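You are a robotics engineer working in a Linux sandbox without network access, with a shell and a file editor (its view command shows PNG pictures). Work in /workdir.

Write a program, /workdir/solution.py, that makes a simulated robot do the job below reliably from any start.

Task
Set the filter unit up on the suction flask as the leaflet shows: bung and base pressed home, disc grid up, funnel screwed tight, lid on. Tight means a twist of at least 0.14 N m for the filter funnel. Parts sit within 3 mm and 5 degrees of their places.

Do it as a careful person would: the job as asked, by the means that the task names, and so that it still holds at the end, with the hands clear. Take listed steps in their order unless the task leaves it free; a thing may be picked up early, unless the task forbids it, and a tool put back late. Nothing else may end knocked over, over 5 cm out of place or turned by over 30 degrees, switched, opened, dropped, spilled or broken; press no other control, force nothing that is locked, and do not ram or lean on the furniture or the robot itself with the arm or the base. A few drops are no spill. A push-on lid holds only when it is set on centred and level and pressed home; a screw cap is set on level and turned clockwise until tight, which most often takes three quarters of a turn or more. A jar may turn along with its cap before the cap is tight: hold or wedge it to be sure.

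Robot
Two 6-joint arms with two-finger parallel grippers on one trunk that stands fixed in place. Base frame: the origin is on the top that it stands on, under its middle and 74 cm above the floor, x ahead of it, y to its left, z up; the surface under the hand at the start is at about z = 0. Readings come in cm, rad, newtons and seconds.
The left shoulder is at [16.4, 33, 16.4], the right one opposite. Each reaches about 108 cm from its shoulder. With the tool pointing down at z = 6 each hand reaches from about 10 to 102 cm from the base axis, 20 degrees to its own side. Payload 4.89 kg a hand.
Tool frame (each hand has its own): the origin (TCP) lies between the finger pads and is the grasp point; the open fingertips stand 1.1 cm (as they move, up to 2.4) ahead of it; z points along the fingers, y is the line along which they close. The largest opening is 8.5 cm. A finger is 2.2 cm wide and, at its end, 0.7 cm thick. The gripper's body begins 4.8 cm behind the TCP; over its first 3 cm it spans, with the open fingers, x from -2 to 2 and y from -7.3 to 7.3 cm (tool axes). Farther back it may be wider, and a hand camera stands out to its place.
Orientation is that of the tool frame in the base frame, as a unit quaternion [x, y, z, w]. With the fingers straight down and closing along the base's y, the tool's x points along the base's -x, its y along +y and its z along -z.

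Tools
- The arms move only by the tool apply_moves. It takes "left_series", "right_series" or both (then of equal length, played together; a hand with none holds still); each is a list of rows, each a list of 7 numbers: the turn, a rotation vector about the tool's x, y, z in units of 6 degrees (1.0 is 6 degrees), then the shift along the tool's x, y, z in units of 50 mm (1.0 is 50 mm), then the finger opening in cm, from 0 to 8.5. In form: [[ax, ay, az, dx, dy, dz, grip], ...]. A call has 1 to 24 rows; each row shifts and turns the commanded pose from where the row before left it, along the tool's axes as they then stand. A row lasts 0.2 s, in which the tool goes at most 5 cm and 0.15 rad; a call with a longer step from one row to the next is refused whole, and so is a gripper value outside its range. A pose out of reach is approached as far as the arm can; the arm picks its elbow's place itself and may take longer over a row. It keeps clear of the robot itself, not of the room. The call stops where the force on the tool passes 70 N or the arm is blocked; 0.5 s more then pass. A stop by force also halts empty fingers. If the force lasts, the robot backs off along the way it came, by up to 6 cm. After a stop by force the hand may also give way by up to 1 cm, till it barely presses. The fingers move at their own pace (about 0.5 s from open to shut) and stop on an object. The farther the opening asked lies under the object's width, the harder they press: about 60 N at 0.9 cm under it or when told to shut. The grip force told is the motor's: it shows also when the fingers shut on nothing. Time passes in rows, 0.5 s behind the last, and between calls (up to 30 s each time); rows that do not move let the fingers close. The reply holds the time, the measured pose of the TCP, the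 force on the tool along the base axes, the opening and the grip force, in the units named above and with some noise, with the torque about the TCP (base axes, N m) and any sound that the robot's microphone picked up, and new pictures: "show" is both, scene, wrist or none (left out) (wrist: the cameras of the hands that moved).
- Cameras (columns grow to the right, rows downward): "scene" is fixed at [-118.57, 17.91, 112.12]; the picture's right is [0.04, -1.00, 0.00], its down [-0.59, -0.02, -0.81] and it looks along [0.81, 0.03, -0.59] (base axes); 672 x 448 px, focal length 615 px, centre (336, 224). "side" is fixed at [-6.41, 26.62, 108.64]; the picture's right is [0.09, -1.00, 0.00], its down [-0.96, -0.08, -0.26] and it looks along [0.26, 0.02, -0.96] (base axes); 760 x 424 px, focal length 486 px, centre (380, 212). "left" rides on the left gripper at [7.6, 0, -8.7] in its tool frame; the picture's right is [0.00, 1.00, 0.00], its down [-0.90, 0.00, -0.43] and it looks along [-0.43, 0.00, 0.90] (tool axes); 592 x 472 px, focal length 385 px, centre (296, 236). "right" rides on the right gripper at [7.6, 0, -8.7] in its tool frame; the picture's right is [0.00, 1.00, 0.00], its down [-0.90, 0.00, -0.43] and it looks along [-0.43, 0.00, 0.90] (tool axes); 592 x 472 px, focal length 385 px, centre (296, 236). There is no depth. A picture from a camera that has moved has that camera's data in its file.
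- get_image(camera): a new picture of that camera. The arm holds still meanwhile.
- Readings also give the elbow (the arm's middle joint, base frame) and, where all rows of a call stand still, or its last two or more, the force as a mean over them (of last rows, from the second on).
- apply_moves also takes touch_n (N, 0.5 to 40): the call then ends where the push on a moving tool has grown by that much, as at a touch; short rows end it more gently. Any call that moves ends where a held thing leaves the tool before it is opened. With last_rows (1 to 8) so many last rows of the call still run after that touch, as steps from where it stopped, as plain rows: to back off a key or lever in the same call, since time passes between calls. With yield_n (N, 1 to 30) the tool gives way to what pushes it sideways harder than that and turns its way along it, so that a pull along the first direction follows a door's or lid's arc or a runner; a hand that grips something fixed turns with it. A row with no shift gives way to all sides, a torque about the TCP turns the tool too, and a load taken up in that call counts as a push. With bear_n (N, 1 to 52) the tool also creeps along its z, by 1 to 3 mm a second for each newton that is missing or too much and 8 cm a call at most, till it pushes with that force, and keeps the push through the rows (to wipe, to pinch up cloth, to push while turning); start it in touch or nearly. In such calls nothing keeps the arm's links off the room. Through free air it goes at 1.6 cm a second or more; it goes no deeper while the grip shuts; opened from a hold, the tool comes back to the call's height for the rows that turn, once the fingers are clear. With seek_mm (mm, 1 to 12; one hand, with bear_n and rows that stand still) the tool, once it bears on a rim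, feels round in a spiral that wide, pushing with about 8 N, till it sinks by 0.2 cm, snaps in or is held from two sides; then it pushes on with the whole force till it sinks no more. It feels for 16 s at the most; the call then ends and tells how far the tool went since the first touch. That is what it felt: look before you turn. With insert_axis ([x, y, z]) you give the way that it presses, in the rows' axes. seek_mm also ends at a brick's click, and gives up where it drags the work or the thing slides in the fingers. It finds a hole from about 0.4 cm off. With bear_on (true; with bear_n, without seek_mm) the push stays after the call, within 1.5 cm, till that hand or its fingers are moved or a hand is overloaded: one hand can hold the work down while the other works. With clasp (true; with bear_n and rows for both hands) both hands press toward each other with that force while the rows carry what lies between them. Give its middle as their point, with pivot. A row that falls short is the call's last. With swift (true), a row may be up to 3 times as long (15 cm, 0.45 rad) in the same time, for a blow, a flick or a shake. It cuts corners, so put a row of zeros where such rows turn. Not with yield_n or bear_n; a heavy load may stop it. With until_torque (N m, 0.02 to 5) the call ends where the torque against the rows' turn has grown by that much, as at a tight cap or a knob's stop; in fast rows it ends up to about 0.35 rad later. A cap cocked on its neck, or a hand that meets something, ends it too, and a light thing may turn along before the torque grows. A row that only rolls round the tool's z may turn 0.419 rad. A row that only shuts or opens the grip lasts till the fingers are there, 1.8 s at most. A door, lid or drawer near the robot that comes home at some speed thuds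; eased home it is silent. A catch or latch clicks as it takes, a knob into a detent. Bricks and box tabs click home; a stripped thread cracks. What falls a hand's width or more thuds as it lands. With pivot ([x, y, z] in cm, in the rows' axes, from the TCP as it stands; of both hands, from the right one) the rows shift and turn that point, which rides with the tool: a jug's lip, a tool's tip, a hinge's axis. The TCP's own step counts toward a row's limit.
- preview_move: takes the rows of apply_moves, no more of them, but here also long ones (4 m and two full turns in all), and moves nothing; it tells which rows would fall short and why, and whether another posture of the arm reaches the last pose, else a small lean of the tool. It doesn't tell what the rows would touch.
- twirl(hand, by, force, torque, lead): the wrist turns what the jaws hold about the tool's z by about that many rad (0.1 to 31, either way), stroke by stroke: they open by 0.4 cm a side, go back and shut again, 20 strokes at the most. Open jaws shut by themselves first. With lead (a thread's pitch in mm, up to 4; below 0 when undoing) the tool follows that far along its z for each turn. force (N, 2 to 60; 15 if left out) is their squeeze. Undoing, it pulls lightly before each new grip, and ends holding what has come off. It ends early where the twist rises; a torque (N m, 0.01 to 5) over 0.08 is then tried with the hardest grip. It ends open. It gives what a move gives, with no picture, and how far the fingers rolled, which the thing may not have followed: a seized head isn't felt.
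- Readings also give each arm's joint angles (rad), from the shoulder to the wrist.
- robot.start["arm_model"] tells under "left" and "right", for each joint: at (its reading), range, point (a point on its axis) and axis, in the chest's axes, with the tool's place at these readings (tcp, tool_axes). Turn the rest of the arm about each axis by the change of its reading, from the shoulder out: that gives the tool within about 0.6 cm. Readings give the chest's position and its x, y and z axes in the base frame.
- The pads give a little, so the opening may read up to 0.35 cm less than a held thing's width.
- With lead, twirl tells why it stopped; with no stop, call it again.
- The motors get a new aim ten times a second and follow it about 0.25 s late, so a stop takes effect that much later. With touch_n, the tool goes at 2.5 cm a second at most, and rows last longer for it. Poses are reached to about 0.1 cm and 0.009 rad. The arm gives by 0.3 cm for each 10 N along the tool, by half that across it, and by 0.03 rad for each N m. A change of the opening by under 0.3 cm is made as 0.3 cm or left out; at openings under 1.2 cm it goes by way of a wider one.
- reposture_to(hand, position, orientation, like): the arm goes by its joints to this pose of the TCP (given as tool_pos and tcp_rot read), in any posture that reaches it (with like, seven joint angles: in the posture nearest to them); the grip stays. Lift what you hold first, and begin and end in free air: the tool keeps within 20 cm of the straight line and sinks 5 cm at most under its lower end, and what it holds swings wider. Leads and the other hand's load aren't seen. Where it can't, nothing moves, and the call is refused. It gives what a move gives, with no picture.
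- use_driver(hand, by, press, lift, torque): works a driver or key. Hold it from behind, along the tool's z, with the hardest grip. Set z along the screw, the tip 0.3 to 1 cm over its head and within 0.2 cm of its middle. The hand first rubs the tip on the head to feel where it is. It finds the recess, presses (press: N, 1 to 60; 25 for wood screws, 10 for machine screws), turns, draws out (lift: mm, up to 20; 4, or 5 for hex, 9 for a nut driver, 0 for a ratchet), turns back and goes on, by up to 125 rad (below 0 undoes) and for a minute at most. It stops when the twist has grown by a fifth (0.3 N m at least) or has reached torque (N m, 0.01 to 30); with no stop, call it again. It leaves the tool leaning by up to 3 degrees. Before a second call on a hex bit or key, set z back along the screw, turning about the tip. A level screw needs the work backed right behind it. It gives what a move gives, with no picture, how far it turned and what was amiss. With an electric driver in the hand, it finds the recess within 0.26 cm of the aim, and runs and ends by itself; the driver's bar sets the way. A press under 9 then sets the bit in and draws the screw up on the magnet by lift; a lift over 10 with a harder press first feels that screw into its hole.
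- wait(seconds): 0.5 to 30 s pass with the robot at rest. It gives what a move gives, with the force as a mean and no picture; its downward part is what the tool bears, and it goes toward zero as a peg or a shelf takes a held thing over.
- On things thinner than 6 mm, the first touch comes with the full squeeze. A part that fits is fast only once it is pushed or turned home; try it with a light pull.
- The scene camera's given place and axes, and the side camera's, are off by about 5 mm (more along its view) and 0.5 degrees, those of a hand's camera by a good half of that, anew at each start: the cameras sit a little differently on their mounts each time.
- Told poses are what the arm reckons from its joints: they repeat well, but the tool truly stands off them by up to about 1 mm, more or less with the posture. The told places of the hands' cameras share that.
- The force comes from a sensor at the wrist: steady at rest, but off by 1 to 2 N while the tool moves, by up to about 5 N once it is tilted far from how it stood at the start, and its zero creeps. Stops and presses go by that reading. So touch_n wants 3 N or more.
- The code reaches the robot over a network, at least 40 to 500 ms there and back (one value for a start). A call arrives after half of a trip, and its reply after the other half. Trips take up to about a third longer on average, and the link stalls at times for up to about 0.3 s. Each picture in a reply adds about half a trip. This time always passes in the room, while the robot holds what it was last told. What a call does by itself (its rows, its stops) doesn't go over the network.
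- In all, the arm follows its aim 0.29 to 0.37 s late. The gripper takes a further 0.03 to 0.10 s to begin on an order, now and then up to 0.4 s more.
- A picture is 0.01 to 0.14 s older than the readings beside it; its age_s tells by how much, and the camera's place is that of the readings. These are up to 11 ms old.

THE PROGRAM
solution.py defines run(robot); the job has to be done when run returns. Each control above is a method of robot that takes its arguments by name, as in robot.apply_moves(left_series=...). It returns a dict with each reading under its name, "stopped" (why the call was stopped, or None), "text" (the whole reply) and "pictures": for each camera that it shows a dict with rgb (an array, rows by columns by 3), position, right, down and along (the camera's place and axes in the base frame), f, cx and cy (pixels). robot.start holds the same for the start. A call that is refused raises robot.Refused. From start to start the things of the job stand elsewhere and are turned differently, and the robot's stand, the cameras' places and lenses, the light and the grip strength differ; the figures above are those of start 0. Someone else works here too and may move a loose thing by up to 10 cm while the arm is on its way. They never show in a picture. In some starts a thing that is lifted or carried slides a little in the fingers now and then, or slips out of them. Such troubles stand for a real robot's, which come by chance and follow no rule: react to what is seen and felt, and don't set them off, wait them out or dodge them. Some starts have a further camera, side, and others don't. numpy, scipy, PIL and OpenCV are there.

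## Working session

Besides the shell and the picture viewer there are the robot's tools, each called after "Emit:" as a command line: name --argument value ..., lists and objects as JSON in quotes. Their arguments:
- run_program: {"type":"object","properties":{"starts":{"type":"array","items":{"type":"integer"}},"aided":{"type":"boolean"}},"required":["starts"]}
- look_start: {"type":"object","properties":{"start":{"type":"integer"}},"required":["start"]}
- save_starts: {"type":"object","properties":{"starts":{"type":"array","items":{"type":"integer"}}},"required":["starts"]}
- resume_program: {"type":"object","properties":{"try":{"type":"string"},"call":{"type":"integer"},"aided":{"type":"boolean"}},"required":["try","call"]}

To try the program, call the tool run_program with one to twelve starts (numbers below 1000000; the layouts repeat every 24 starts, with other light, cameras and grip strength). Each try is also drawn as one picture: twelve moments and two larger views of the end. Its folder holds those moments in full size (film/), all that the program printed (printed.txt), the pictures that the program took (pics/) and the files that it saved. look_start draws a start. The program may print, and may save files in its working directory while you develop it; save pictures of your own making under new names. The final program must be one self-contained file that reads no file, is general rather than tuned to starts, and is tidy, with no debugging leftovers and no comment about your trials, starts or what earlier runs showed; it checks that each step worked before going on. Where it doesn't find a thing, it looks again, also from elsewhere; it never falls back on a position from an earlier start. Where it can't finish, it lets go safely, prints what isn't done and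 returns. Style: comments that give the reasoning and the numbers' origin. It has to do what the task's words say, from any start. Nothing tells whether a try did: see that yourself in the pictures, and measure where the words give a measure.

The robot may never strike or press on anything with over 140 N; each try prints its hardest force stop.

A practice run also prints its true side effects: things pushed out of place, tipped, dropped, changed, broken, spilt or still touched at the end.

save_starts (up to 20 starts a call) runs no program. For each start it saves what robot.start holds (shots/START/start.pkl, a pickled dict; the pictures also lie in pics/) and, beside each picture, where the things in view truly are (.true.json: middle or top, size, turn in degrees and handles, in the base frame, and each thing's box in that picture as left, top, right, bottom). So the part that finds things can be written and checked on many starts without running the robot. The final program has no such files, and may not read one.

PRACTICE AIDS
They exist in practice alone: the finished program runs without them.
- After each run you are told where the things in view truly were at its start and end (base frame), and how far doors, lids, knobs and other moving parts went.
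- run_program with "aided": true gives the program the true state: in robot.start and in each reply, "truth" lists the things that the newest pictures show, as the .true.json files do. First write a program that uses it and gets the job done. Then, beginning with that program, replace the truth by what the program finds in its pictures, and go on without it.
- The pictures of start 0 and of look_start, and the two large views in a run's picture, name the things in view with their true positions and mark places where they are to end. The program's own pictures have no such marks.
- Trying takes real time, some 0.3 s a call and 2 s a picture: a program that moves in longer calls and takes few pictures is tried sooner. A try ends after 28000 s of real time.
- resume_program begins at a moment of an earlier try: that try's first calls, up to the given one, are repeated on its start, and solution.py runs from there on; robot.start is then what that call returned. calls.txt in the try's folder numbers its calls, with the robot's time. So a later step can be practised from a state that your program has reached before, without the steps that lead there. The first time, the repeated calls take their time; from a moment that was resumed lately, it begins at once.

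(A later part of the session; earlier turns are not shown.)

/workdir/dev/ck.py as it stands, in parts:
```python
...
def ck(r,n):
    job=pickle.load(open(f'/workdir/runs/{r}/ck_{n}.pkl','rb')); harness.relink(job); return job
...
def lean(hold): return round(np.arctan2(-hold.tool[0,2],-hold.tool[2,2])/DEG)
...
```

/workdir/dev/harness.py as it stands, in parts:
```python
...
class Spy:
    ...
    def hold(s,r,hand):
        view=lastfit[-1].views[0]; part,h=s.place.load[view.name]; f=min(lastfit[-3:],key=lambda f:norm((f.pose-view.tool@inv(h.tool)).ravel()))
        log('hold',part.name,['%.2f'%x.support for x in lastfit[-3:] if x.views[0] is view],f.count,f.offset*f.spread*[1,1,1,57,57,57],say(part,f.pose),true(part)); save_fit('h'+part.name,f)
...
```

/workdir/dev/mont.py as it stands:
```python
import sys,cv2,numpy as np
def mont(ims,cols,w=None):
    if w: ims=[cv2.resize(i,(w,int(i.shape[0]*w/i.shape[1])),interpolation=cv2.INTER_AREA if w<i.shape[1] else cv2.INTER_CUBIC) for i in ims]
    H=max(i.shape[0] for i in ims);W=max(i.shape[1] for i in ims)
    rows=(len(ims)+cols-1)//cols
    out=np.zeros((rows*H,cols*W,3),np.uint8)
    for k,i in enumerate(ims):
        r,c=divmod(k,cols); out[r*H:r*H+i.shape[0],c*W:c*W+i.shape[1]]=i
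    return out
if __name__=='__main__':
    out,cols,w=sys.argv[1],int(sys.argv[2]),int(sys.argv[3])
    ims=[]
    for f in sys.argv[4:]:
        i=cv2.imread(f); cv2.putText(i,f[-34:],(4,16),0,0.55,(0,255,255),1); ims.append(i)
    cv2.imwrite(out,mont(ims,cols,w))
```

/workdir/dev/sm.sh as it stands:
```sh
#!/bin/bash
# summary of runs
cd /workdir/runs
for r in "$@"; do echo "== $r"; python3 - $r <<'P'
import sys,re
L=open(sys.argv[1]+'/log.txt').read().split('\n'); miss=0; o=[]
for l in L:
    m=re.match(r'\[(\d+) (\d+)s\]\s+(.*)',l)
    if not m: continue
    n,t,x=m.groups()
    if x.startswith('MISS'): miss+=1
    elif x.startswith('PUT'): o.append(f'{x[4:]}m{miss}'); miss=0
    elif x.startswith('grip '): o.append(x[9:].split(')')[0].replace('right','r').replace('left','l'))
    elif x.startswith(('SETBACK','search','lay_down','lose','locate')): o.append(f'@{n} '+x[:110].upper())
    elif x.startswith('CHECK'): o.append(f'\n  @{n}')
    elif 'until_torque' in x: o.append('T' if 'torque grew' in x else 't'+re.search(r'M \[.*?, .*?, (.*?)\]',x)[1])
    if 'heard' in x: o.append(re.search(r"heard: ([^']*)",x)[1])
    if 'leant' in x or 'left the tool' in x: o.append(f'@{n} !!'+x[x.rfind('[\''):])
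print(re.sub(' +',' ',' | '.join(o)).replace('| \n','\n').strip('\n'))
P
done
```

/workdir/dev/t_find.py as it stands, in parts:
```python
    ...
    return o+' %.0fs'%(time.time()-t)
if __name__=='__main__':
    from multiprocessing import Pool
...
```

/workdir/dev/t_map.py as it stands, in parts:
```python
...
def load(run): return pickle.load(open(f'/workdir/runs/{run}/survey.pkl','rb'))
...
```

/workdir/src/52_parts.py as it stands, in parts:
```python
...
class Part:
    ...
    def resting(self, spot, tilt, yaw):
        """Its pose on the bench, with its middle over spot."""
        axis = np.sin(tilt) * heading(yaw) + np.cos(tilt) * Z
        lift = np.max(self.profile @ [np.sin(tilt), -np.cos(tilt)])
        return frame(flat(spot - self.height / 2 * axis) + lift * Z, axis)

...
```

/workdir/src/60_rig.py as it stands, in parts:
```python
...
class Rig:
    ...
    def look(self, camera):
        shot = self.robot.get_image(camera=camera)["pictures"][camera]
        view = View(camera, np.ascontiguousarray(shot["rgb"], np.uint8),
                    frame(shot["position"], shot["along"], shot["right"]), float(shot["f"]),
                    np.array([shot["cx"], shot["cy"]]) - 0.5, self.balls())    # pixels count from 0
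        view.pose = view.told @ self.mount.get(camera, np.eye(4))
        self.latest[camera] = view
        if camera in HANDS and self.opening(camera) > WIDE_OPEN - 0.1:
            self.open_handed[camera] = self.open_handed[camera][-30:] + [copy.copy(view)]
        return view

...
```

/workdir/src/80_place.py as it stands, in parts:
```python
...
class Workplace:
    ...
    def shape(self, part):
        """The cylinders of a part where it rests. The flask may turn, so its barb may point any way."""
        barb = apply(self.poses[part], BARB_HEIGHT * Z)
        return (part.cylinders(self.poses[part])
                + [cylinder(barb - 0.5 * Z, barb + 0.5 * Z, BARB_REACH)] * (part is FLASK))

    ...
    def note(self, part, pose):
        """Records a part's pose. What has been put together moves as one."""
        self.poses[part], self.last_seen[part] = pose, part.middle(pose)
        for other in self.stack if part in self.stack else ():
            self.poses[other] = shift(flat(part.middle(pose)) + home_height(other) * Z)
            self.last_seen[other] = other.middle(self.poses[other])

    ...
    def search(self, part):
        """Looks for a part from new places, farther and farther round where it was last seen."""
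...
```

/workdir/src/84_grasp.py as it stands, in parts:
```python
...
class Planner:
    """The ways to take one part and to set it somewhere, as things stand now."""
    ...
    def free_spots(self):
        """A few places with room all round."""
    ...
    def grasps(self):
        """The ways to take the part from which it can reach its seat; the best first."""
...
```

```bash
cd /workdir; dev/sm.sh 044_start{24,26,37,43,35}; grep -h "left the tool" -B3 runs/04[24]_start{7,16,19,24,26,37,43}/log.txt 2>/dev/null | grep -v "bear_n\|touch_n" | cut -c1-200
```

```text
== 044_start24
 @0 | l -0 c2.6 | thud | @101 !!['heard: thud', 'st 4: the held thing left the tool'] | @101 SETBACK SLIPPED('IT SLIPPED OUT OF THE FINGERS') 
 @102 | @102 LOCATE BUNG | @102 SEARCH BUNG | l -90 c15.1 | @139 LAY_DOWN LEFT | bung [19.16 10.16 1.72]m0 | l 30 c2.9 | bung [ 0.02 0.04 10.05]m0 | snap | @182 !!['st 5: the held thing left the tool'] 
 @184 | l 60 c3.3 | base [-0.02 0.01 7.79]m0 | snap | @223 !!['st 5: the held thing left the tool'] 
 @225 | l -30 c12.0 | @239 LAY_DOWN LEFT | disc [40.05 14.55 0.03]m0 | l -0 c1.8 | thud | @261 !!['heard: thud', 'st 8: the held thing left the tool'] | @261 SETBACK SLIPPED('IT SLIPPED OUT OF THE FINGERS') 
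 @262 | @262 LOCATE DISC | @262 SEARCH DISC | @277 LOSE DISC | @277 SETBACK SETBACK('NO HAND CAN TAKE IT WHERE IT LIES') 
 @277 | @277 LOCATE DISC | @277 SEARCH DISC | @292 LOSE DISC | @292 SETBACK SETBACK('NO HAND CAN TAKE IT WHERE IT LIES') 
 @292 | @292 LOCATE DISC | @292 SEARCH DISC | @307 LOSE DISC | @307 SETBACK SETBACK('NO HAND CAN TAKE IT WHERE IT LIES') 
 @307 | @307 LOCATE DISC | @307 SEARCH DISC | @323 LOSE DISC | @323 SETBACK SETBACK('NO HAND CAN TAKE IT WHERE IT LIES') 
 @323 | @323 LOCATE DISC | @323 SEARCH DISC | @338 LOSE DISC | @338 SETBACK SETBACK('NO HAND CAN TAKE IT WHERE IT LIES') 
 @338 | @338 LOCATE DISC | @338 SEARCH DISC | @353 LOSE DISC | @353 SETBACK SETBACK('NO HAND CAN TAKE IT WHERE IT LIES') 
 @353 | @353 LOCATE DISC | @353 SEARCH DISC | @368 LOSE DISC | @368 SETBACK SETBACK('NO HAND CAN TAKE IT WHERE IT LIES')
== 044_start26
 @0 | r 15 c3.2 | bung [ 0.05 -0.05 9.82]m0 | snap 
 @138 | r 75 c3.9 | @149 !!['st 6: the held thing left the tool'] | @149 SETBACK SLIPPED('IT SLIPPED OUT OF THE FINGERS') | base [13.29 18.18 5.84]m0 
 @152 | @152 LOCATE BASE | @152 SEARCH BASE | r 135 c0.6 | @179 LAY_DOWN RIGHT | @181 !!['st 24: the held thing left the tool'] | @181 SETBACK SLIPPED('IT SLIPPED OUT OF THE FINGERS') 
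 @182 | @182 LOCATE BASE | @182 SEARCH BASE | r 30 c2.1 | @209 !!['st 6: the held thing left the tool'] | @209 SETBACK SLIPPED('IT SLIPPED OUT OF THE FINGERS') | base [ 4.95 18.22 5.68]m0 
 @212 | @212 LOCATE BASE | @212 SEARCH BASE | r 145 c0.7 | @242 LAY_DOWN RIGHT | base [ 6.3 17.16 2.79]m0 | r 30 c1.8 | @262 !!['st 6: the held thing left the tool'] | @262 SETBACK SLIPPED('IT SLIPPED OUT OF THE FINGERS') 
 @263 | @263 LOCATE BASE | @263 SEARCH BASE | r 95 c1.6 | @292 LAY_DOWN RIGHT | base [-3.82 36.25 2.89]m0 | r 30 c1.5 | snap | base [ 0.02 -0.08 7.68]m0 
 @340 | r -0 c1.5 | disc [-0.05 -0.03 15.59]m3 
 @385 | r 75 c13.3 | @397 LAY_DOWN RIGHT | funnel [ 6.33 17.06 3.01]m0 | r 30 c1.0 | @416 !!['st 10: the held thing left the tool'] | @416 SETBACK SLIPPED('IT SLIPPED OUT OF THE FINGERS') 
 @417 | @417 LOCATE FUNNEL | @421 LOSE FUNNEL | @421 SEARCH FUNNEL | r 75 c4.3 | funnel [ 0.04 -0. 15.25]m0 | r -0 c1.4 | t0.02 | T | T 
 @488 | r -0 c0.9 | lid [ 0.02 0.02 21.99]m0
== 044_start37
 @0 | r -0 c2.3 | bung [0.06 0. 9.75]m0 | snap | @121 !!['st 4: the held thing left the tool'] 
 @123 | r -105 c2.5 | @134 LAY_DOWN RIGHT | base [14.9 -0.3 2.72]m0 | r 45 c1.6 | base [0.04 0.05 7.77]m0 | snap 
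 @180 | r 15 c11.2 | @191 LAY_DOWN RIGHT | disc [14.75 -4.16 0.01]m0 | r -0 c1.5 | thud | @209 !!['heard: thud', 'st 9: the held thing left the tool'] | @209 SETBACK SLIPPED('IT SLIPPED OUT OF THE FINGERS') 
 @210 | @210 LOCATE DISC | @215 LOSE DISC | @215 SEARCH DISC | @378 SETBACK SETBACK('THE DISC IS NOWHERE TO BE SEEN') 
 @378 | @378 LOCATE DISC | @386 LOSE DISC | @386 SEARCH DISC | @564 LOSE DISC | @564 SETBACK SETBACK('NO HAND CAN TAKE IT WHERE IT LIES') 
 @564 | @564 LOCATE DISC | @564 SEARCH DISC | @618 LOSE DISC | @618 SETBACK SETBACK('NO HAND CAN TAKE IT WHERE IT LIES') 
 @618 | @618 LOCATE DISC | @618 SEARCH DISC | @797 SETBACK SETBACK('THE DISC IS NOWHERE TO BE SEEN') 
 @797 | @797 LOCATE DISC | @797 SEARCH DISC | @849 LOSE DISC | @849 SETBACK SETBACK('NO HAND CAN TAKE IT WHERE IT LIES') 
 @849 | @849 LOCATE DISC | @849 SEARCH DISC | @918 LOSE DISC | @918 SETBACK SETBACK('NO HAND CAN TAKE IT WHERE IT LIES') 
 @918 | @918 LOCATE DISC | @918 SEARCH DISC | @934 LOSE DISC | @934 SETBACK SETBACK('NO HAND CAN TAKE IT WHERE IT LIES')
== 044_start43
 @0 | r 45 c3.8 | bung [0.05 0.08 9.93]m0 | snap 
 @122 | r 30 c2.1 | base [ 0.02 -0.01 7.75]m0 | snap 
 @162 | r -0 c2.3 | disc [ 0.03 -0.02 15.39]m1 
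 @200 | l 90 c4.3 | funnel [ 0.01 0.06 15.28]m0 | r -0 c1.6 | t0.03 | T | T 
 @252 | r 45 c3.3 | @267 !!['st 15: the held thing left the tool'] | @267 SETBACK SLIPPED('IT SLIPPED OUT OF THE FINGERS') 
 @268 | @268 LOCATE LID | @268 SEARCH LID | r 30 c4.0 | lid [ 0.02 -0.05 21.91]m0
== 044_start35
 @0 | r 45 c3.8 | bung [-0.05 -0.03 10.12]m0 | snap | @127 !!['st 6: the held thing left the tool'] 
 @129 | r 30 c1.0 | base [ 0.05 -0.08 7.73]m0 | snap 
 @166 | r -0 c3.0 | disc [-0.05 -0.05 15.45]m3 
 @212 | l 60 c2.6 | funnel [-0.02 0.03 15.23]m0 | r -0 c1.2 | t0.03 | T | T 
 @265 | r 15 c1.6 | lid [ 0.02 0. 22. ]m0
[137 495s]   r {} n3 g4.8 [56.51, -49.4, 3.27] F [-0.3, -0.7, -0.3] M [0.02, -0.01, 0.03] op 5.51 47.7 
[138 497s] deliver right base
[139 499s] hold base ['0.69', '0.71'] 257 [-0.11 -0.   -0.1  -0.03 -0.28  0.06] [ 55.71 -52.12   5.71] tilt 89.8 z 5.69 TRUE [55.8, -52.0, 5.8] y-20.0 t90 z3.0
[140 501s]   r {} n16 g4.8 [49.9, -53.39, 12.56] F [-0.3, 0.3, -0.7] M [-0.05, 0.0, 0.0] op 4.81 0.0 ['st 5: the held thing left the tool']
--
[124 482s] deliver left base
[125 484s] hold base ['0.78', '0.76'] 164 [-0.03  0.01 -0.04  0.24  0.55  0.24] [40.22 46.69  5.8 ] tilt 90.4 z 5.83 TRUE [40.3, 46.5, 5.8] y-177.0 t90 z3.0
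[125 489s] lay_down left
[127 498s]   l {} n14 g4.8 [33.18, 3.1, 10.38] F [0.1, 0.6, 3.7] M [-0.41, 0.07, 0.01] op 4.83 0.0 ['heard: thud', 'st 14: the held thing left the tool']
--
[154 566s]   l {} n3 g4.8 [15.79, -17.81, 3.44] F [-0.4, 0.9, 3.6] M [-0.05, -0.05, 0.0] op 5.52 28.0 
[155 569s] deliver left base
[156 571s] hold base ['0.77', '0.78'] 249 [-0.03 -0.01 -0.03 -0.02 -0.54  0.08] [ 17.53 -19.67   5.68] tilt 89.7 z 5.66 TRUE [17.5, -19.7, 5.7] y42.0 t90 z1.9
[157 575s]   l {} n23 g4.8 [23.49, -14.65, 11.49] F [-0.8, 1.5, 0.9] M [-0.18, -0.09, -0.08] op 4.77 0.1 ['st 10: the held thing left the tool']
--
[207 690s] inspect True base 1 s0.86 n152 [54.81 21.7  11.72] tilt 2.0 z 7.62 TRUE [54.9, 21.7, 11.7] y110.0 t0 z7.6
--
[573 1245s]   l {} n3 g3.4 [38.13, 0.01, 2.74] F [-0.5, 0.5, 5.3] M [0.05, 0.0, 0.06] op 4.03 27.8 
[574 1247s] deliver left disc
[575 1249s] hold disc ['0.85', '0.81'] 88 [ 0.   -0.    0.04  0.05 -0.04  0.  ] [38.03  0.05  3.4 ] tilt 0.5 z 2.95 TRUE [38.0, 0.0, 3.4] y62.0 t0 z2.9
[576 1251s]   l {} n11 g3.4 [48.85, 8.26, 16.24] F [0.4, -0.2, 0.3] M [0.02, 0.05, 0.04] op 3.44 0.0 ['st 5: the held thing left the tool']
--
[120 482s] inspect True bung 1 s0.89 n91 [ 51.87 -51.01  11.14] tilt 0.3 z 9.79 TRUE [51.8, -51.1, 11.2] y-119.0 t0 z9.8
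--
[134 511s]   r {} n3 g4.8 [65.28, -29.92, 3.18] F [-0.2, 1.5, 0.0] M [-0.12, -0.02, 0.19] op 5.57 33.0 
[135 512s] deliver right base
[136 514s] hold base ['0.76', '0.77'] 336 [-0.03  0.   -0.11 -0.09 -1.27  0.09] [ 62.53 -29.78   5.68] tilt 89.1 z 5.62 TRUE [62.4, -29.8, 5.8] y-69.0 t90 z2.9
[137 517s]   r {} n24 g4.8 [64.01, -33.29, 12.34] F [-0.4, 2.0, -1.0] M [-0.16, 0.04, 0.2] op 4.72 0.0 ['st 8: the held thing left the tool']
--
[96 462s]   l {} n3 g3.5 [-7.23, 11.23, 3.51] F [0.1, 0.6, 0.7] M [-0.06, -0.01, 0.03] op 3.84 19.7 
[97 464s] deliver left bung
[98 469s] hold bung ['0.53', '0.53'] 103 [ 0.   -0.01  0.05 -0.01  0.19  0.  ] [-7.19 11.25  4.26] tilt 0.2 z 2.91 TRUE [-7.3, 11.3, 4.3] y-85.0 t0 z3.0
[101 476s]   l {} n8 g3.5 [11.03, 11.09, 17.81] F [-0.7, 0.3, -0.4] M [-0.04, -0.1, 0.01] op 3.52 0.0 ['heard: thud', 'st 4: the held thing left the tool']
--
[178 713s] inspect True bung 1 s0.98 n92 [23.91 10.4  11.13] tilt 0.2 z 9.78 TRUE [23.8, 10.4, 11.2] y-105.0 t0 z9.8
--
[219 812s] inspect True base 1 s0.95 n152 [23.98 10.41 11.83] tilt 0.1 z 7.73 TRUE [23.9, 10.5, 11.8] y30.0 t0 z7.7
--
[258 947s]   l {} n3 g3.4 [64.03, 24.85, 2.71] F [0.2, -0.1, 0.4] M [0.05, 0.01, 0.02] op 4.04 45.8 
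[259 949s] deliver left disc
[260 951s] hold disc ['0.82', '0.82'] 78 [ 0.04 -0.01  0.03  0.01  0.2  -0.  ] [64.11 24.95  3.35] tilt 0.1 z 2.90 TRUE [64.0, 25.0, 3.4] y165.0 t0 z3.0
[261 954s]   l {} n14 g3.4 [45.49, 11.84, 20.74] F [-0.2, 0.3, 0.1] M [-0.03, -0.04, 0.01] op 3.44 0.0 ['heard: thud', 'st 8: the held thing left the tool']
--
[148 665s]   r {} n3 g4.8 [31.52, -15.7, 3.6] F [-0.7, -0.6, 2.2] M [0.08, -0.05, -0.03] op 5.57 44.5 
[149 668s]   r {} n6 g4.8 [31.49, -15.74, 6.55] F [-0.5, -0.1, -1.6] M [0.06, -0.12, -0.05] op 4.83 0.6 ['st 6: the held thing left the tool']
--
[178 757s] deliver right base
[179 760s] hold base ['0.70', '0.70'] 90 [ 0.   -0.   -0.01 -0.06 -0.45 -0.06] [ 25.63 -14.69   7.12] tilt 179.7 z 11.22 TRUE [25.7, -14.7, 7.1] y145.0 t180 z3.0
[179 765s] lay_down right
[181 777s]   r {} n24 g0.3 [31.97, -16.88, 11.25] F [-1.4, 1.5, -1.4] M [-0.25, -0.22, -0.01] op 0.32 0.1 ['st 24: the held thing left the tool']
--
[208 882s]   r {} n3 g4.8 [35.32, -19.79, 3.14] F [0.7, -0.8, 6.7] M [-0.08, -0.05, 0.03] op 5.57 45.3 
[209 883s]   r {} n6 g4.8 [35.31, -19.8, 6.07] F [0.2, -0.5, 1.4] M [-0.05, -0.07, -0.02] op 4.83 0.0 ['st 6: the held thing left the tool']
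--
[259 1048s]   r {} n3 g4.8 [36.03, -21.12, 3.12] F [0.8, -0.8, 1.9] M [-0.05, -0.05, 0.03] op 5.52 40.0 
[260 1050s] deliver right base
[261 1054s] hold base ['0.68', '0.68'] 283 [-0.13 -0.01 -0.11 -0.06 -0.18  0.03] [ 33.84 -18.95   5.82] tilt 89.8 z 5.81 TRUE [33.9, -19.0, 5.8] y-135.0 t90 z2.4
[262 1056s]   r {} n20 g4.8 [35.22, -24.77, 9.69] F [0.1, -0.4, 0.9] M [0.01, -0.01, -0.01] op 4.83 0.1 ['st 6: the held thing left the tool']
--
[413 1420s]   r {} n3 g4.6 [35.68, -21.09, 3.19] F [0.9, -1.5, 1.7] M [0.05, -0.02, 0.0] op 5.41 40.2 
[414 1422s] deliver right funnel
[415 1424s] hold funnel ['0.65', '0.65'] 464 [-0.11 -0.   -0.08 -0.24 -0.28  0.14] [ 33.72 -19.1    5.86] tilt 91.1 z 5.93 TRUE [33.8, -19.2, 5.8] y-133.0 t91 z1.7
[416 1428s]   r {} n20 g4.6 [35.48, -28.3, 14.8] F [0.7, -1.1, 0.4] M [0.11, 0.08, -0.05] op 4.51 0.2 ['st 10: the held thing left the tool']
--
[117 553s] inspect True bung 1 s0.89 n93 [ 37.07 -44.64  11.14] tilt 0.1 z 9.79 TRUE [37.0, -44.6, 11.2] y15.0 t0 z9.8
--
[206 825s]   r {} n3 g3.4 [52.0, -48.8, 2.72] F [-0.6, -0.5, -0.8] M [0.11, -0.1, 0.01] op 3.99 31.1 
[207 828s] deliver right disc
[208 830s] hold disc ['0.79', '0.79'] 88 [ 0.03 -0.    0.04 -0.06  0.01  0.  ] [ 52.08 -48.76   3.42] tilt 0.1 z 2.97 TRUE [52.0, -48.7, 3.5] y176.0 t0 z3.0
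[209 833s]   r {} n9 g3.4 [37.19, -44.61, 29.42] F [-0.5, 0.0, -0.7] M [0.06, -0.09, 0.0] op 3.32 0.1 ['heard: thud', 'st 9: the held thing left the tool']
--
[264 1000s]   r {} n3 g0.9 [25.84, -23.36, 3.7] F [-1.3, 2.0, -2.7] M [0.12, 0.17, 0.01] op 1.57 35.1 
[265 1003s] deliver right lid
[266 1008s] hold lid ['0.61', '0.61'] 157 [ 0.03 -0.01 -0.01  0.05 -0.23 -0.05] [ 25.2  -22.89   4.29] tilt 0.2 z 2.99 TRUE [25.4, -22.9, 4.2] y61.0 t0 z2.9
[267 1014s]   r {} n24 g0.9 [37.77, -33.08, 13.56] F [-0.8, 1.8, -1.3] M [-0.2, 0.02, 0.08] op 0.89 0.1 ['st 15: the held thing left the tool']
```

View /workdir/runs/044_start24/film.png

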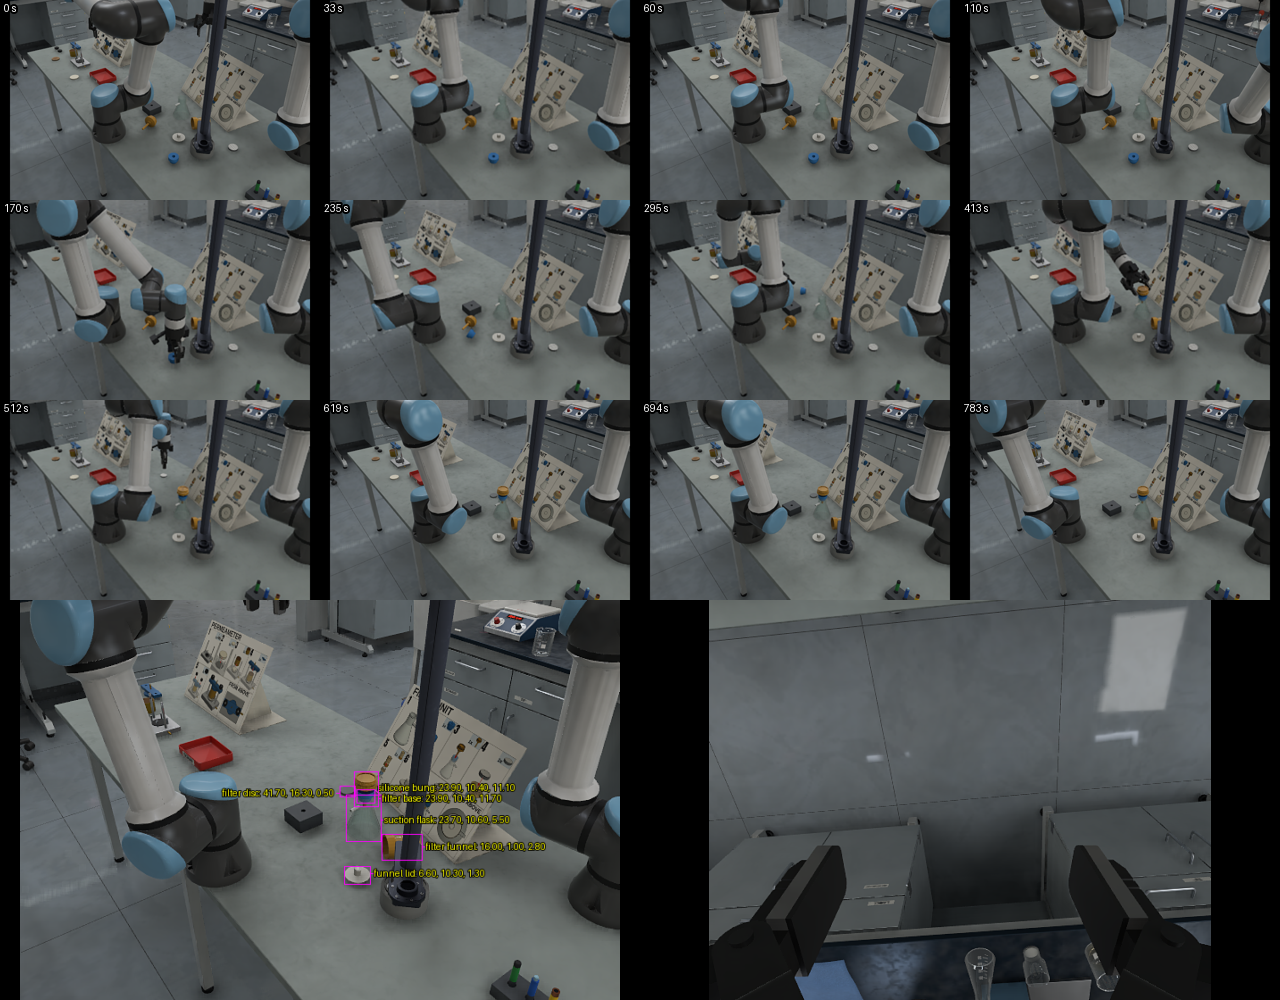

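View /workdir/runs/044_start37/film.png

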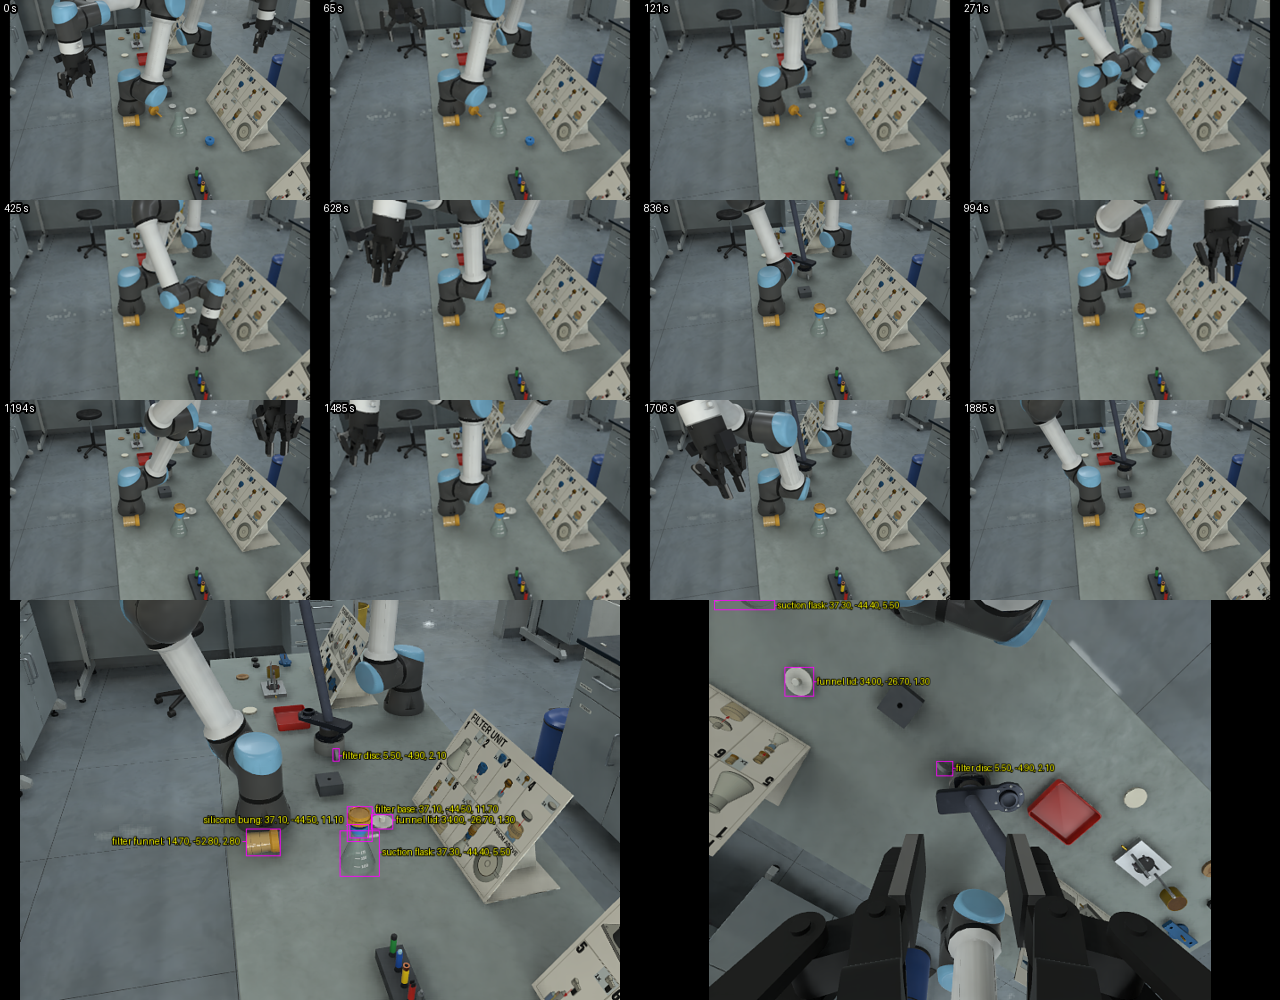

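```bash
cd /workdir && grep -h "spot disc\|sightings" runs/044_start24/log.txt | tail -8 | cut -c1-200;  grep -h "spot disc\|sightings" runs/044_start37/log.txt | tail -42 | cut -c1-200; ls runs/044_start37/pics | tail -5; ls runs/044_start24/pics | tail -12
```

```text
[323 1168s]   sightings [(0.68, 41, 16, 180), (0.57, 27, -2, 89), (0.47, 27, 23, 90)]
[323 1169s] spot disc True 2 [41.77 16.41  0.47] tilt 180.0 z 0.92 TRUE [41.7, 16.3, 0.5] y-27.0 t180 z0.0
[338 1218s]   sightings [(0.66, 41, 16, 180), (0.57, 28, -3, 180), (0.49, 50, 10, 90)]
[338 1219s] spot disc True 2 [41.91 16.51  0.42] tilt 180.0 z 0.87 TRUE [41.7, 16.3, 0.5] y-27.0 t180 z0.0
[353 1267s]   sightings [(0.66, 41, 16, 180), (0.58, 27, -2, 90), (0.49, 50, 10, 88)]
[353 1268s] spot disc True 2 [41.98 16.55  0.5 ] tilt 180.0 z 0.95 TRUE [41.7, 16.3, 0.5] y-27.0 t180 z0.0
[368 1307s]   sightings [(0.7, 41, 16, 180), (0.49, 31, -4, 88), (0.45, 45, 9, 89)]
[368 1307s] spot disc True 2 [41.94 16.48  0.43] tilt 180.0 z 0.88 TRUE [41.7, 16.3, 0.5] y-27.0 t180 z0.0
[585 1679s]   sightings [(0.42, 89, -61, 0), (0.4, 94, -61, 90), (0.4, 96, -65, 90)]
[585 1679s] spot disc False 1  TRUE [5.5, -4.9, 2.1] y138.0 t90 z-0.6
[618 1737s]   sightings [(0.62, 89, -97, 180), (0.57, 112, -81, 90), (0.44, 100, -109, 91)]
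[618 1738s] spot disc True 7 [ 89.02 -97.85   0.38] tilt 180.0 z 0.83 TRUE [5.5, -4.9, 2.1] y138.0 t90 z-0.6
[634 1773s]   sightings [(0.6, 89, -97, 180), (0.42, 100, -109, 89), (0.42, 82, -90, 89)]
[634 1773s] spot disc False 2  TRUE [5.5, -4.9, 2.1] y138.0 t90 z-0.6
[639 1785s]   sightings [(0.56, 88, -98, 180), (0.27, 84, -94, 91), (0.22, 86, -93, 88)]
[639 1785s] spot disc False 2  TRUE [5.5, -4.9, 2.1] y138.0 t90 z-0.6
[646 1801s]   sightings [(0.31, 103, -106, 90), (0.23, 103, -105, 89), (0.21, 100, -110, 88)]
[646 1801s] spot disc False 2  TRUE [5.5, -4.9, 2.1] y138.0 t90 z-0.6
[691 1874s]   sightings [(0.51, 113, -80, 90), (0.49, 88, -98, 180), (0.4, 86, -58, 88)]
[691 1875s] spot disc False 9  TRUE [5.5, -4.9, 2.1] y138.0 t90 z-0.6
[693 1883s]   sightings [(0.5, 115, -81, 90), (0.42, 110, -78, 89), (0.34, 117, -78, 91)]
[693 1884s] spot disc False 1  TRUE [5.5, -4.9, 2.1] y138.0 t90 z-0.6
[698 1893s]   sightings [(0.51, 88, -98, 180), (0.19, 83, -92, 0), (0.16, 87, -91, 88)]
[698 1894s] spot disc False 2  TRUE [5.5, -4.9, 2.1] y138.0 t90 z-0.6
[788 2041s]   sightings [(0.49, 88, -98, 180), (0.41, 113, -81, 91), (0.35, 33, -26, 0)]
[788 2041s] spot disc False 23  TRUE [5.5, -4.9, 2.1] y138.0 t90 z-0.6
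[793 2054s]   sightings [(0.6, 88, -98, 180), (0.28, 86, -92, 89), (0.26, 84, -94, 91)]
[793 2054s] spot disc False 2  TRUE [5.5, -4.9, 2.1] y138.0 t90 z-0.6
[797 2062s]   sightings [(0.48, 115, -81, 91), (0.37, 119, -78, 180), (0.36, 110, -78, 89)]
[797 2062s] spot disc False 1  TRUE [5.5, -4.9, 2.1] y138.0 t90 z-0.6
[819 2097s]   sightings [(0.6, 89, -97, 180), (0.38, 98, -98, 89), (0.35, 79, -84, 89)]
[819 2097s] spot disc False 3  TRUE [5.5, -4.9, 2.1] y138.0 t90 z-0.6
[823 2108s]   sightings [(0.47, 88, -98, 180), (0.37, 82, -93, 90), (0.18, 87, -93, 180)]
[823 2109s] spot disc False 2  TRUE [5.5, -4.9, 2.1] y138.0 t90 z-0.6
[829 2120s]   sightings [(0.48, 89, -97, 180), (0.41, 98, -103, 89), (0.39, 100, -97, 90)]
[829 2121s] spot disc False 2  TRUE [5.5, -4.9, 2.1] y138.0 t90 z-0.6
[849 2156s]   sightings [(0.62, 85, -54, 89), (0.56, 89, -97, 180), (0.5, 113, -80, 90)]
[849 2157s] spot disc True 6 [ 85.03 -54.01   2.1 ] tilt 89.1 z 2.10 TRUE [5.5, -4.9, 2.1] y138.0 t90 z-0.6
[864 2188s]   sightings [(0.45, 87, -59, 89), (0.43, 103, -73, 180), (0.38, 68, -37, 89)]
[864 2189s] spot disc False 2  TRUE [5.5, -4.9, 2.1] y138.0 t90 z-0.6
[868 2197s]   sightings [(0.3, 90, -61, 0), (0.28, 84, -57, 90), (0.28, 85, -52, 89)]
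[868 2198s] spot disc False 2  TRUE [5.5, -4.9, 2.1] y138.0 t90 z-0.6
[872 2204s]   sightings [(0.4, 101, -72, 91), (0.36, 103, -74, 91), (0.32, 107, -80, 89)]
[872 2205s] spot disc False 1  TRUE [5.5, -4.9, 2.1] y138.0 t90 z-0.6
[916 2274s]   sightings [(0.49, 113, -79, 91), (0.49, 103, -73, 180), (0.48, 88, -97, 90)]
[916 2274s] spot disc False 9  TRUE [5.5, -4.9, 2.1] y138.0 t90 z-0.6
[918 2284s]   sightings [(0.76, 112, -79, 180), (0.66, 107, -75, 90), (0.48, 106, -77, 89)]
[918 2284s] spot disc True 1 [112.77 -79.04   0.44] tilt 180.0 z 0.89 TRUE [5.5, -4.9, 2.1] y138.0 t90 z-0.6
[934 2315s]   sightings [(0.63, 112, -81, 90), (0.38, 101, -71, 90), (0.29, 98, -69, 0)]
[934 2316s] spot disc True 2 [112.56 -81.98   1.99] tilt 90.3 z 1.99 TRUE [5.5, -4.9, 2.1] y138.0 t90 z-0.6
983_right.png
984_scene.json
984_scene.png
985_side.json
985_side.png
399_left.json
399_left.png
401_left.json
401_left.png
403_left.json
403_left.png
405_left.json
405_left.png
406_scene.json
406_scene.png
407_side.json
407_side.png
```

```bash
cd /workdir && cat src/54_find.py
```

```text
# ---------------------------------------------------------------------------
# Finding a part on the bench.
# ---------------------------------------------------------------------------

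IN_HOLDER = 0.6     # how high the base's foot is when its stem stands in the holder


def colour_masks(view):
    """Where the picture is blue, orange or white; the grey bench gives the camera's cast."""
    logs = np.log(view.edges.smooth + 8)
    red, green, blue = np.moveaxis(logs - np.median(logs - logs[..., 1:2], axis=(0, 1)), 2, 0)
    # White is what is lighter than the bench round about, the dark robot left out.
    bench = (~view.robot_mask() & (np.abs(red - blue) < 0.15)).astype(np.float32)
    around = cv2.blur(green * bench, (181, 181)) / (cv2.blur(bench, (181, 181)) + 1e-6)
    masks = {"blue": blue - red > 0.45,
             "orange": (red - blue > 0.28) & (red - green < 0.55) & (red > green),
             "white": (green > around + 0.15) & (np.abs(red - blue) < 0.2)}
    return {name: mask.astype(np.float32) for name, mask in masks.items()}


def ring(radius, height, count):
    return np.array([radius * heading(a) + height * Z for a in circle(count)])


def outline_votes(view, places, solid):
    """How well an upright solid's outline lies on edges, at nine spots within each cell."""
    nudges = np.array([[x, y, 0] for x in (-1, 0, 1) for y in (-1, 0, 1)], np.float32) / 3
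    votes, offsets = np.zeros((len(places), len(nudges))), flat(view.eye - places)
    # The outline changes only slowly with the distance, and merely turns with the bearing.
    bands = np.rint(norm(offsets) / 6)
    for band in np.unique(bands):
        points, tangents = solid.outline(np.array([6 * band, 0, view.eye[2] - places[0, 2]]))
        some, toward = slice(None, None, len(points) // 45 + 1), unit(offsets[bands == band])
        axes = np.stack([toward, np.cross(Z, toward), Z + 0 * toward], 1)
        points = places[bands == band][:, None] + points[some] @ axes
        along = unit(view.project(points + 0.05 * tangents[some] @ axes) - view.project(points))
        for k, nudge in enumerate(nudges):
            votes[bands == band, k] = view.edges.agreement(
                view.project(points + nudge), along[..., ::-1] * [1, -1]).mean(1)
    return votes


def colour_votes(view, places, colour):
    """How much more of a colour there is at each place than round about it."""
    inner, outer = (sample(view.colours[colour], view.project(places[:, None] + ring(radius, 0, 12)))
                    for radius in (1.3, 6.0))
    return (inner.mean(1) - outer.mean(1))[:, None]


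def likely_spots(views, region, votes, sought, height, least):
    """The peaks of the votes for something at a height, averaged over the views that show it."""
    total, count = np.zeros((*GRID_SIZE[:2], 9)), np.full(GRID_SIZE[:2], 0.5)
    for view in views:
        shown = region.copy()
        shown[region] = covered(view, PLACES[region] + height * Z)
        if shown.any():
            total[shown] += votes(view, PLACES[shown] + height * Z, sought)
            count[shown] += 1
    score = total.max(2) / count
    spots = []
    while score.max() > least and len(spots) < 5:
        around = within(5, PLACES.reshape(-1, 3)[np.argmax(score)])
        spots.append(PLACES[around & (score > 0.8 * score.max())].mean(0))
        score[around] = 0
    return spots


def barb_showing(pose, views):
    """How plainly the flask's hose barb, a light bar, stands out from its neck in some direction."""
    out = np.array([heading(a) for a in circle(60)])[:, None]
    points = pose[:3, 3] + BARB_HEIGHT * Z + out * np.linspace(2.7, BARB_REACH - 0.4, 5)[:, None]
    total, count = 0, 1
    for view in views:
        aside = 0.9 * unit(np.cross(out, view.eye - points))
        middle, left, right = (np.log(sample(view.edges.smooth, view.project(points + k * aside)).mean(2) + 8)
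                               for k in (0, -1, 1))
        shown = view.shows(points)
        total += np.sum(shown * np.clip((middle - np.maximum(left, right)) / 0.12, 0, 1), 1)
        count += shown.sum(1)
    return np.max(total / count)


def painted(part, pose, views):
    """The share of the part's body that shows its colour."""
    if part is FLASK:
        return barb_showing(pose, views)
    if part is DISC:
        # Only its grid face is white.
        points = ring(1.3, part.height, 12)
        facing = [view for view in views if angle(view.eye - pose[:3, 3], pose[:3, 2]) < 1.35]
        if not facing:
            return 1 - max(painted_at(apply(pose, points), colour, views)
                           for colour in ("blue", "orange", "white"))
        views = facing
    else:
        points = np.vstack([ring(0.35 * (r0 + r1), (z0 + z1) / 2, 8) for (r0, z0), (r1, z1) in part.walls])
    return painted_at(apply(pose, points), part.colour, views)


def painted_at(points, colour, views):
    values = np.concatenate([sample(view.colours[colour], view.project(points)[None])[0][view.shows(points)]
                             for view in views])
    return values.sum() / max(len(values), 1)


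def merit(part, fit):
    """How well a fit suits the part in outline and in colour, from 0 to 1."""
    return fit.support * min(1.0, 1.25 * painted(part, fit.pose, fit.views))


def lies(pose):
    return abs(pose[2, 2]) < 0.95


def fit_on_bench(part, guess, views, off, turned, others=(), samples=1500, polish=True):
    """Refines a resting pose that may be off by so many cm and turned by so many rad."""
    about = frame(part.middle(guess), Z, pose_heading(guess))
    spread = [off, off, 0.06, 0, 0.015 * lies(guess), turned * lies(guess)]
    fit = Fit(part.solid, guess, about, spread, views, others, samples, polish)
    fit.merit = merit(part, fit)
    return fit


def fit_any_rest(part, spot, views):
    """The best fit near a spot, however the part may lie."""
    groups = [[part.resting(spot, tilt * DEG, yaw) for yaw in circle(12 if tilt % 180 else 1)]
              for tilt in part.rests]
    if part is BASE:
        groups.append([shift(flat(spot) + IN_HOLDER * Z)])
    # Colour centres on the base's head and toward the funnel's collar, not on their middles.
    aheads = {BASE: [2.0], FUNNEL: [-1.2, 0.6]}.get(part, [0.0])
    fits = []
    for guesses in groups:
        rough = [fit_on_bench(part, shift(-ahead * flat(guess[:3, 2])) @ guess, views[:3], 0.7, 0.15,
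                              samples=500, polish=False) for guess in guesses for ahead in aheads]
        fits += [fit_on_bench(part, fit.pose, views, 0.25, 0.06, samples=300)
                 for fit in sorted(rough, key=lambda fit: -fit.merit)[:3] if fit.merit > 0.1 or not fits]
    return max(fits, key=lambda fit: fit.merit)


def pose_heading(pose):
    return unit(flat(pose[:3, 2])) if lies(pose) else X


def best_views(views, point, heights, most):
    """The few views that show the surroundings of a point nearest and most completely."""
    around = point + ring(3.5, 2, 8)
    worth = [np.mean(covered(view, around) & ~screened(around, view.eye, heights)) ** 2
             / norm(view.eye - point) for view in views]
    return [views[k] for k in np.argsort(worth)[::-1][:most] if worth[k] > 0.004]


def screened(points, eye, heights):
    """Which of these points have something tall between them and the eye."""
    slope = (eye - points) / (eye[2] - points[..., 2:])
    return np.any([(heights[cells((points + slope * (z - points[..., 2:]))[..., :2])] > z)
                   & (points[..., 2] < z) & (z < eye[2]) for z in range(12, 26, 2)], 0)


def sightings(part, views, region, heights, standing=None):
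    """The poses in a region that the part may have, as fits, the likeliest first.

    standing is the height of its foot, where it is known to stand upright.
    """
    spots = []
    # Glass and the disc's grey back have no colour to go by, and much else is white.
    if standing is not None or part.colour in (None, "white"):
        spots += likely_spots(views, region, outline_votes, part.solid, standing or 0.0, 0.08)
    if standing is None and part.colour:
        spots += likely_spots(views, region, colour_votes, part.colour, min(part.height, 3.5), 0.2)
    if standing is None and part is BASE:
        spots += likely_spots(views, region, colour_votes, part.colour, IN_HOLDER + 7.5, 0.6)
    found = []
    for k, spot in enumerate(spots):
        near = best_views(views, spot + (standing or 0.0) * Z, heights, 4)
        if near and all(norm(spot - earlier) > 1.5 for earlier in spots[:k]):
            found.append(fit_any_rest(part, spot, near) if standing is None
                         else fit_on_bench(part, shift(spot + standing * Z), near, 0.5, 0))
    return sorted(found, key=lambda fit: -fit.merit)
```

```bash
cd /workdir && cat > dev/t_drop.py <<'E'
# planner on dropped parts: random rests at random places
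from ck import *
import glob,re,sys
def stage(run,part):
    for n in sorted(int(re.search(r'ck_(\d+)',f)[1]) for f in glob.glob(f'/workdir/runs/{run}/ck_*.pkl')):
        if n==0: continue
        job=ck(run,n)
        if part is BUNG: job.place.stack=[FLASK]; return job
        if len(job.place.stack)==PARTS.index(part): return job
if __name__=='__main__':
  rng=np.random.default_rng(0)
  for run in sys.argv[1:]:
    for part in SEATS:
        job=stage(run,part); pl=job.place
        spot=next(Planner(pl,part,[]).free_spots())
        for tilt in part.rests:
            t=time.time()
            pl.note(part,part.resting(spot,tilt*DEG,rng.uniform(0,6.28)))
            P=Planner(pl,part,[]); w=P.grasps()
            print(run,part.name,tilt,spot[:2],(w[0].hand,w[0].hold.width,lean(w[0].hold),round(w[0].cost,1),w[0].hold in HOLDS[part]) if w else 'NONE','%.0fs'%(time.time()-t),flush=True)
E
cd dev && python3 t_drop.py 044_start20 044_start22
```

```text
044_start20 bung 0 [78. 36.] ('left', 4.2, 0, np.float64(1.5), True) 1s
044_start20 bung 64.5 [78. 36.] ('left', 4.2, 45, np.float64(6.5), True) 1s
044_start20 bung 90 [78. 36.] ('left', 4.2, 105, np.float64(12.3), True) 6s
044_start20 bung 180 [78. 36.] NONE 1s
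044_start20 base 90 [78. 36.] ('left', 5.5, 60, np.float64(2.2), True) 1s
044_start20 base 67.5 [78. 36.] ('left', 5.5, 45, np.float64(1.5), True) 1s
044_start20 base 105 [78. 36.] ('left', 5.5, 75, np.float64(5.0), True) 1s
044_start20 base 180 [78. 36.] ('left', 1.0, -155, np.float64(0.2), False) 7s
044_start20 disc 0 [78. 36.] ('left', 4.1, 0, np.float64(1.8), True) 0s
044_start20 disc 90 [78. 36.] ('left', 4.1, -60, np.float64(11.6), True) 5s
044_start20 disc 180 [78. 36.] NONE 6s
044_start20 funnel 91 [51. 42.] ('left', 5.35, 30, np.float64(2.5), True) 1s
044_start20 funnel 0 [51. 42.] ('left', 5.35, 30, np.float64(0.4), True) 1s
044_start20 funnel 180 [51. 42.] ('left', 5.76, 120, np.float64(10.0), True) 9s
044_start20 lid 0 [74. 50.] ('left', 1.6, 30, np.float64(2.8), True) 1s
044_start20 lid 142 [74. 50.] ('left', 5.7, -120, np.float64(18.3), True) 5s
044_start20 lid 180 [74. 50.] NONE 6s
044_start22 bung 0 [ 37. -64.] ('right', 4.2, 0, np.float64(1.2), True) 1s
044_start22 bung 64.5 [ 37. -64.] ('right', 4.2, 45, np.float64(3.8), True) 1s
044_start22 bung 90 [ 37. -64.] ('right', 4.2, 90, np.float64(12.5), True) 6s
044_start22 bung 180 [ 37. -64.] NONE 1s
044_start22 base 90 [ 29. -14.] ('right', 5.5, 75, np.float64(3.6), True) 1s
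044_start22 base 67.5 [ 29. -14.] ('right', 5.5, 60, np.float64(2.0), True) 1s
044_start22 base 105 [ 29. -14.] ('right', 5.5, 105, np.float64(10.6), True) 5s
044_start22 base 180 [ 29. -14.] ('right', 1.0, 145, np.float64(0.2), False) 8s
044_start22 disc 0 [ 37. -64.] ('right', 4.1, 0, np.float64(1.6), True) 1s
044_start22 disc 90 [ 37. -64.] ('right', 4.1, -60, np.float64(12.1), True) 5s
044_start22 disc 180 [ 37. -64.] NONE 6s
044_start22 funnel 91 [ 47. -38.] ('right', 5.35, 30, np.float64(1.2), True) 1s
044_start22 funnel 0 [ 47. -38.] ('right', 5.35, 30, np.float64(0.7), True) 1s
044_start22 funnel 180 [ 47. -38.] ('right', 5.76, 105, np.float64(10.5), True) 9s
044_start22 lid 0 [ 37. -47.] ('right', 1.6, 0, np.float64(0.8), True) 1s
044_start22 lid 142 [ 37. -47.] ('right', 5.7, -120, np.float64(15.0), True) 6s
044_start22 lid 180 [ 37. -47.] NONE 6s
```

```bash
cd /workdir && cat dev/t_find.py | head -30; cat > dev/crops.py <<'E'
# crops of a run's pictures round a point
import sys,json,glob,numpy as np,cv2
from mont import mont
run,lo,hi=sys.argv[1],int(sys.argv[2]),int(sys.argv[3]); p=np.array(list(map(float,sys.argv[4:7]))); out=[]
for f in sorted(glob.glob(f'/workdir/runs/{run}/pics/*.json')):
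    n=int(f.split('/')[-1].split('_')[0])
    if not lo<=n<=hi or 'true' in f: continue
    c=json.load(open(f)); d=p-c['position']; z=d@c['along']
    if z<5: continue
    u,v=c['cx']+c['f']*(d@c['right'])/z,c['cy']+c['f']*(d@c['down'])/z
    im=cv2.imread(f[:-4]+'png')
    if not(10<u<im.shape[1]-10 and 10<v<im.shape[0]-10): continue
    r=int(8*c['f']/z); cr=cv2.resize(cv2.getRectSubPix(im,(2*r,2*r),(u,v)),(200,200),interpolation=cv2.INTER_CUBIC); cv2.putText(cr,f.split('/')[-1][:5],(2,12),0,.45,(0,255,255)); out.append(cr)
k=max(1,len(out)//12); out=out[::k][:12]
cv2.imwrite(sys.argv[7],mont(out,6)); print(len(out))
E
cd dev; python3 crops.py 044_start24 280 420 41.7 16.3 0.5 ../v/c24.png; python3 crops.py 044_start37 220 600 5.5 -4.9 2 ../v/c37.png; python3 -c "
import cv2,numpy as np
cv2.imwrite('../v/c2437.png',np.vstack([cv2.imread('../v/c24.png'),cv2.imread('../v/c37.png')]))"
```

```text
from t_map import *
def true_pose(k,T):
    t=T[NAMES[k]]; ax=heading(t['yaw']*DEG)*(1 if k=='funnel' else -1) if t['tilt']>45 else Z
    c=np.array(t['centre'])-ax*t['size'][2]/2
    if k=='flask': c-=.25*heading(t['yaw']*DEG)
    if t['tilt']<45: c[2]=t['foot_top_z'][0]
    return frame(c,ax)
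def prep(s):
    S=load(runof(s))
    for v in S['views']: v.held=[]
    for h in HANDS:
        V=[v for v in S['views'] if v.name==h]; M=mount_of(V,8.5)[0]
        for v in V: v.pose=v.told@M
    return S
def one(s):
    try: S=prep(s)
    except IndexError: return ''
    T=truth(s); H=S['bench'].measured(); region=within(75,S['focus'])&(ndimage.grey_erosion(H,3)<13); o=f'{s:2d}'; t=time.time()
    for p in PARTS:
        if len(sys.argv)>2 and p.name not in sys.argv[2]: continue
        F=sightings(p,S['stations'],region,H); P=true_pose(p.name,T)
        good=[f for f in F if norm(p.middle(f.pose)-p.middle(P))<3]; bad=[f for f in F if f not in good]
        o+=f' |{p.name[:2]} '+('%.2f %.1f %3.0f'%(good[0].merit,norm(p.middle(good[0].pose)-p.middle(P)),angle(good[0].pose[:3,2],P[:3,2])/DEG) if good else '   MISSED   ')+(' (%.2f)'%bad[0].merit if bad else '       ')
    return o+' %.0fs'%(time.time()-t)
if __name__=='__main__':
    from multiprocessing import Pool
    cv2.setNumThreads(1)
    for o in Pool(2).imap(one,eval(sys.argv[1])): o and print(o)
12
12
```

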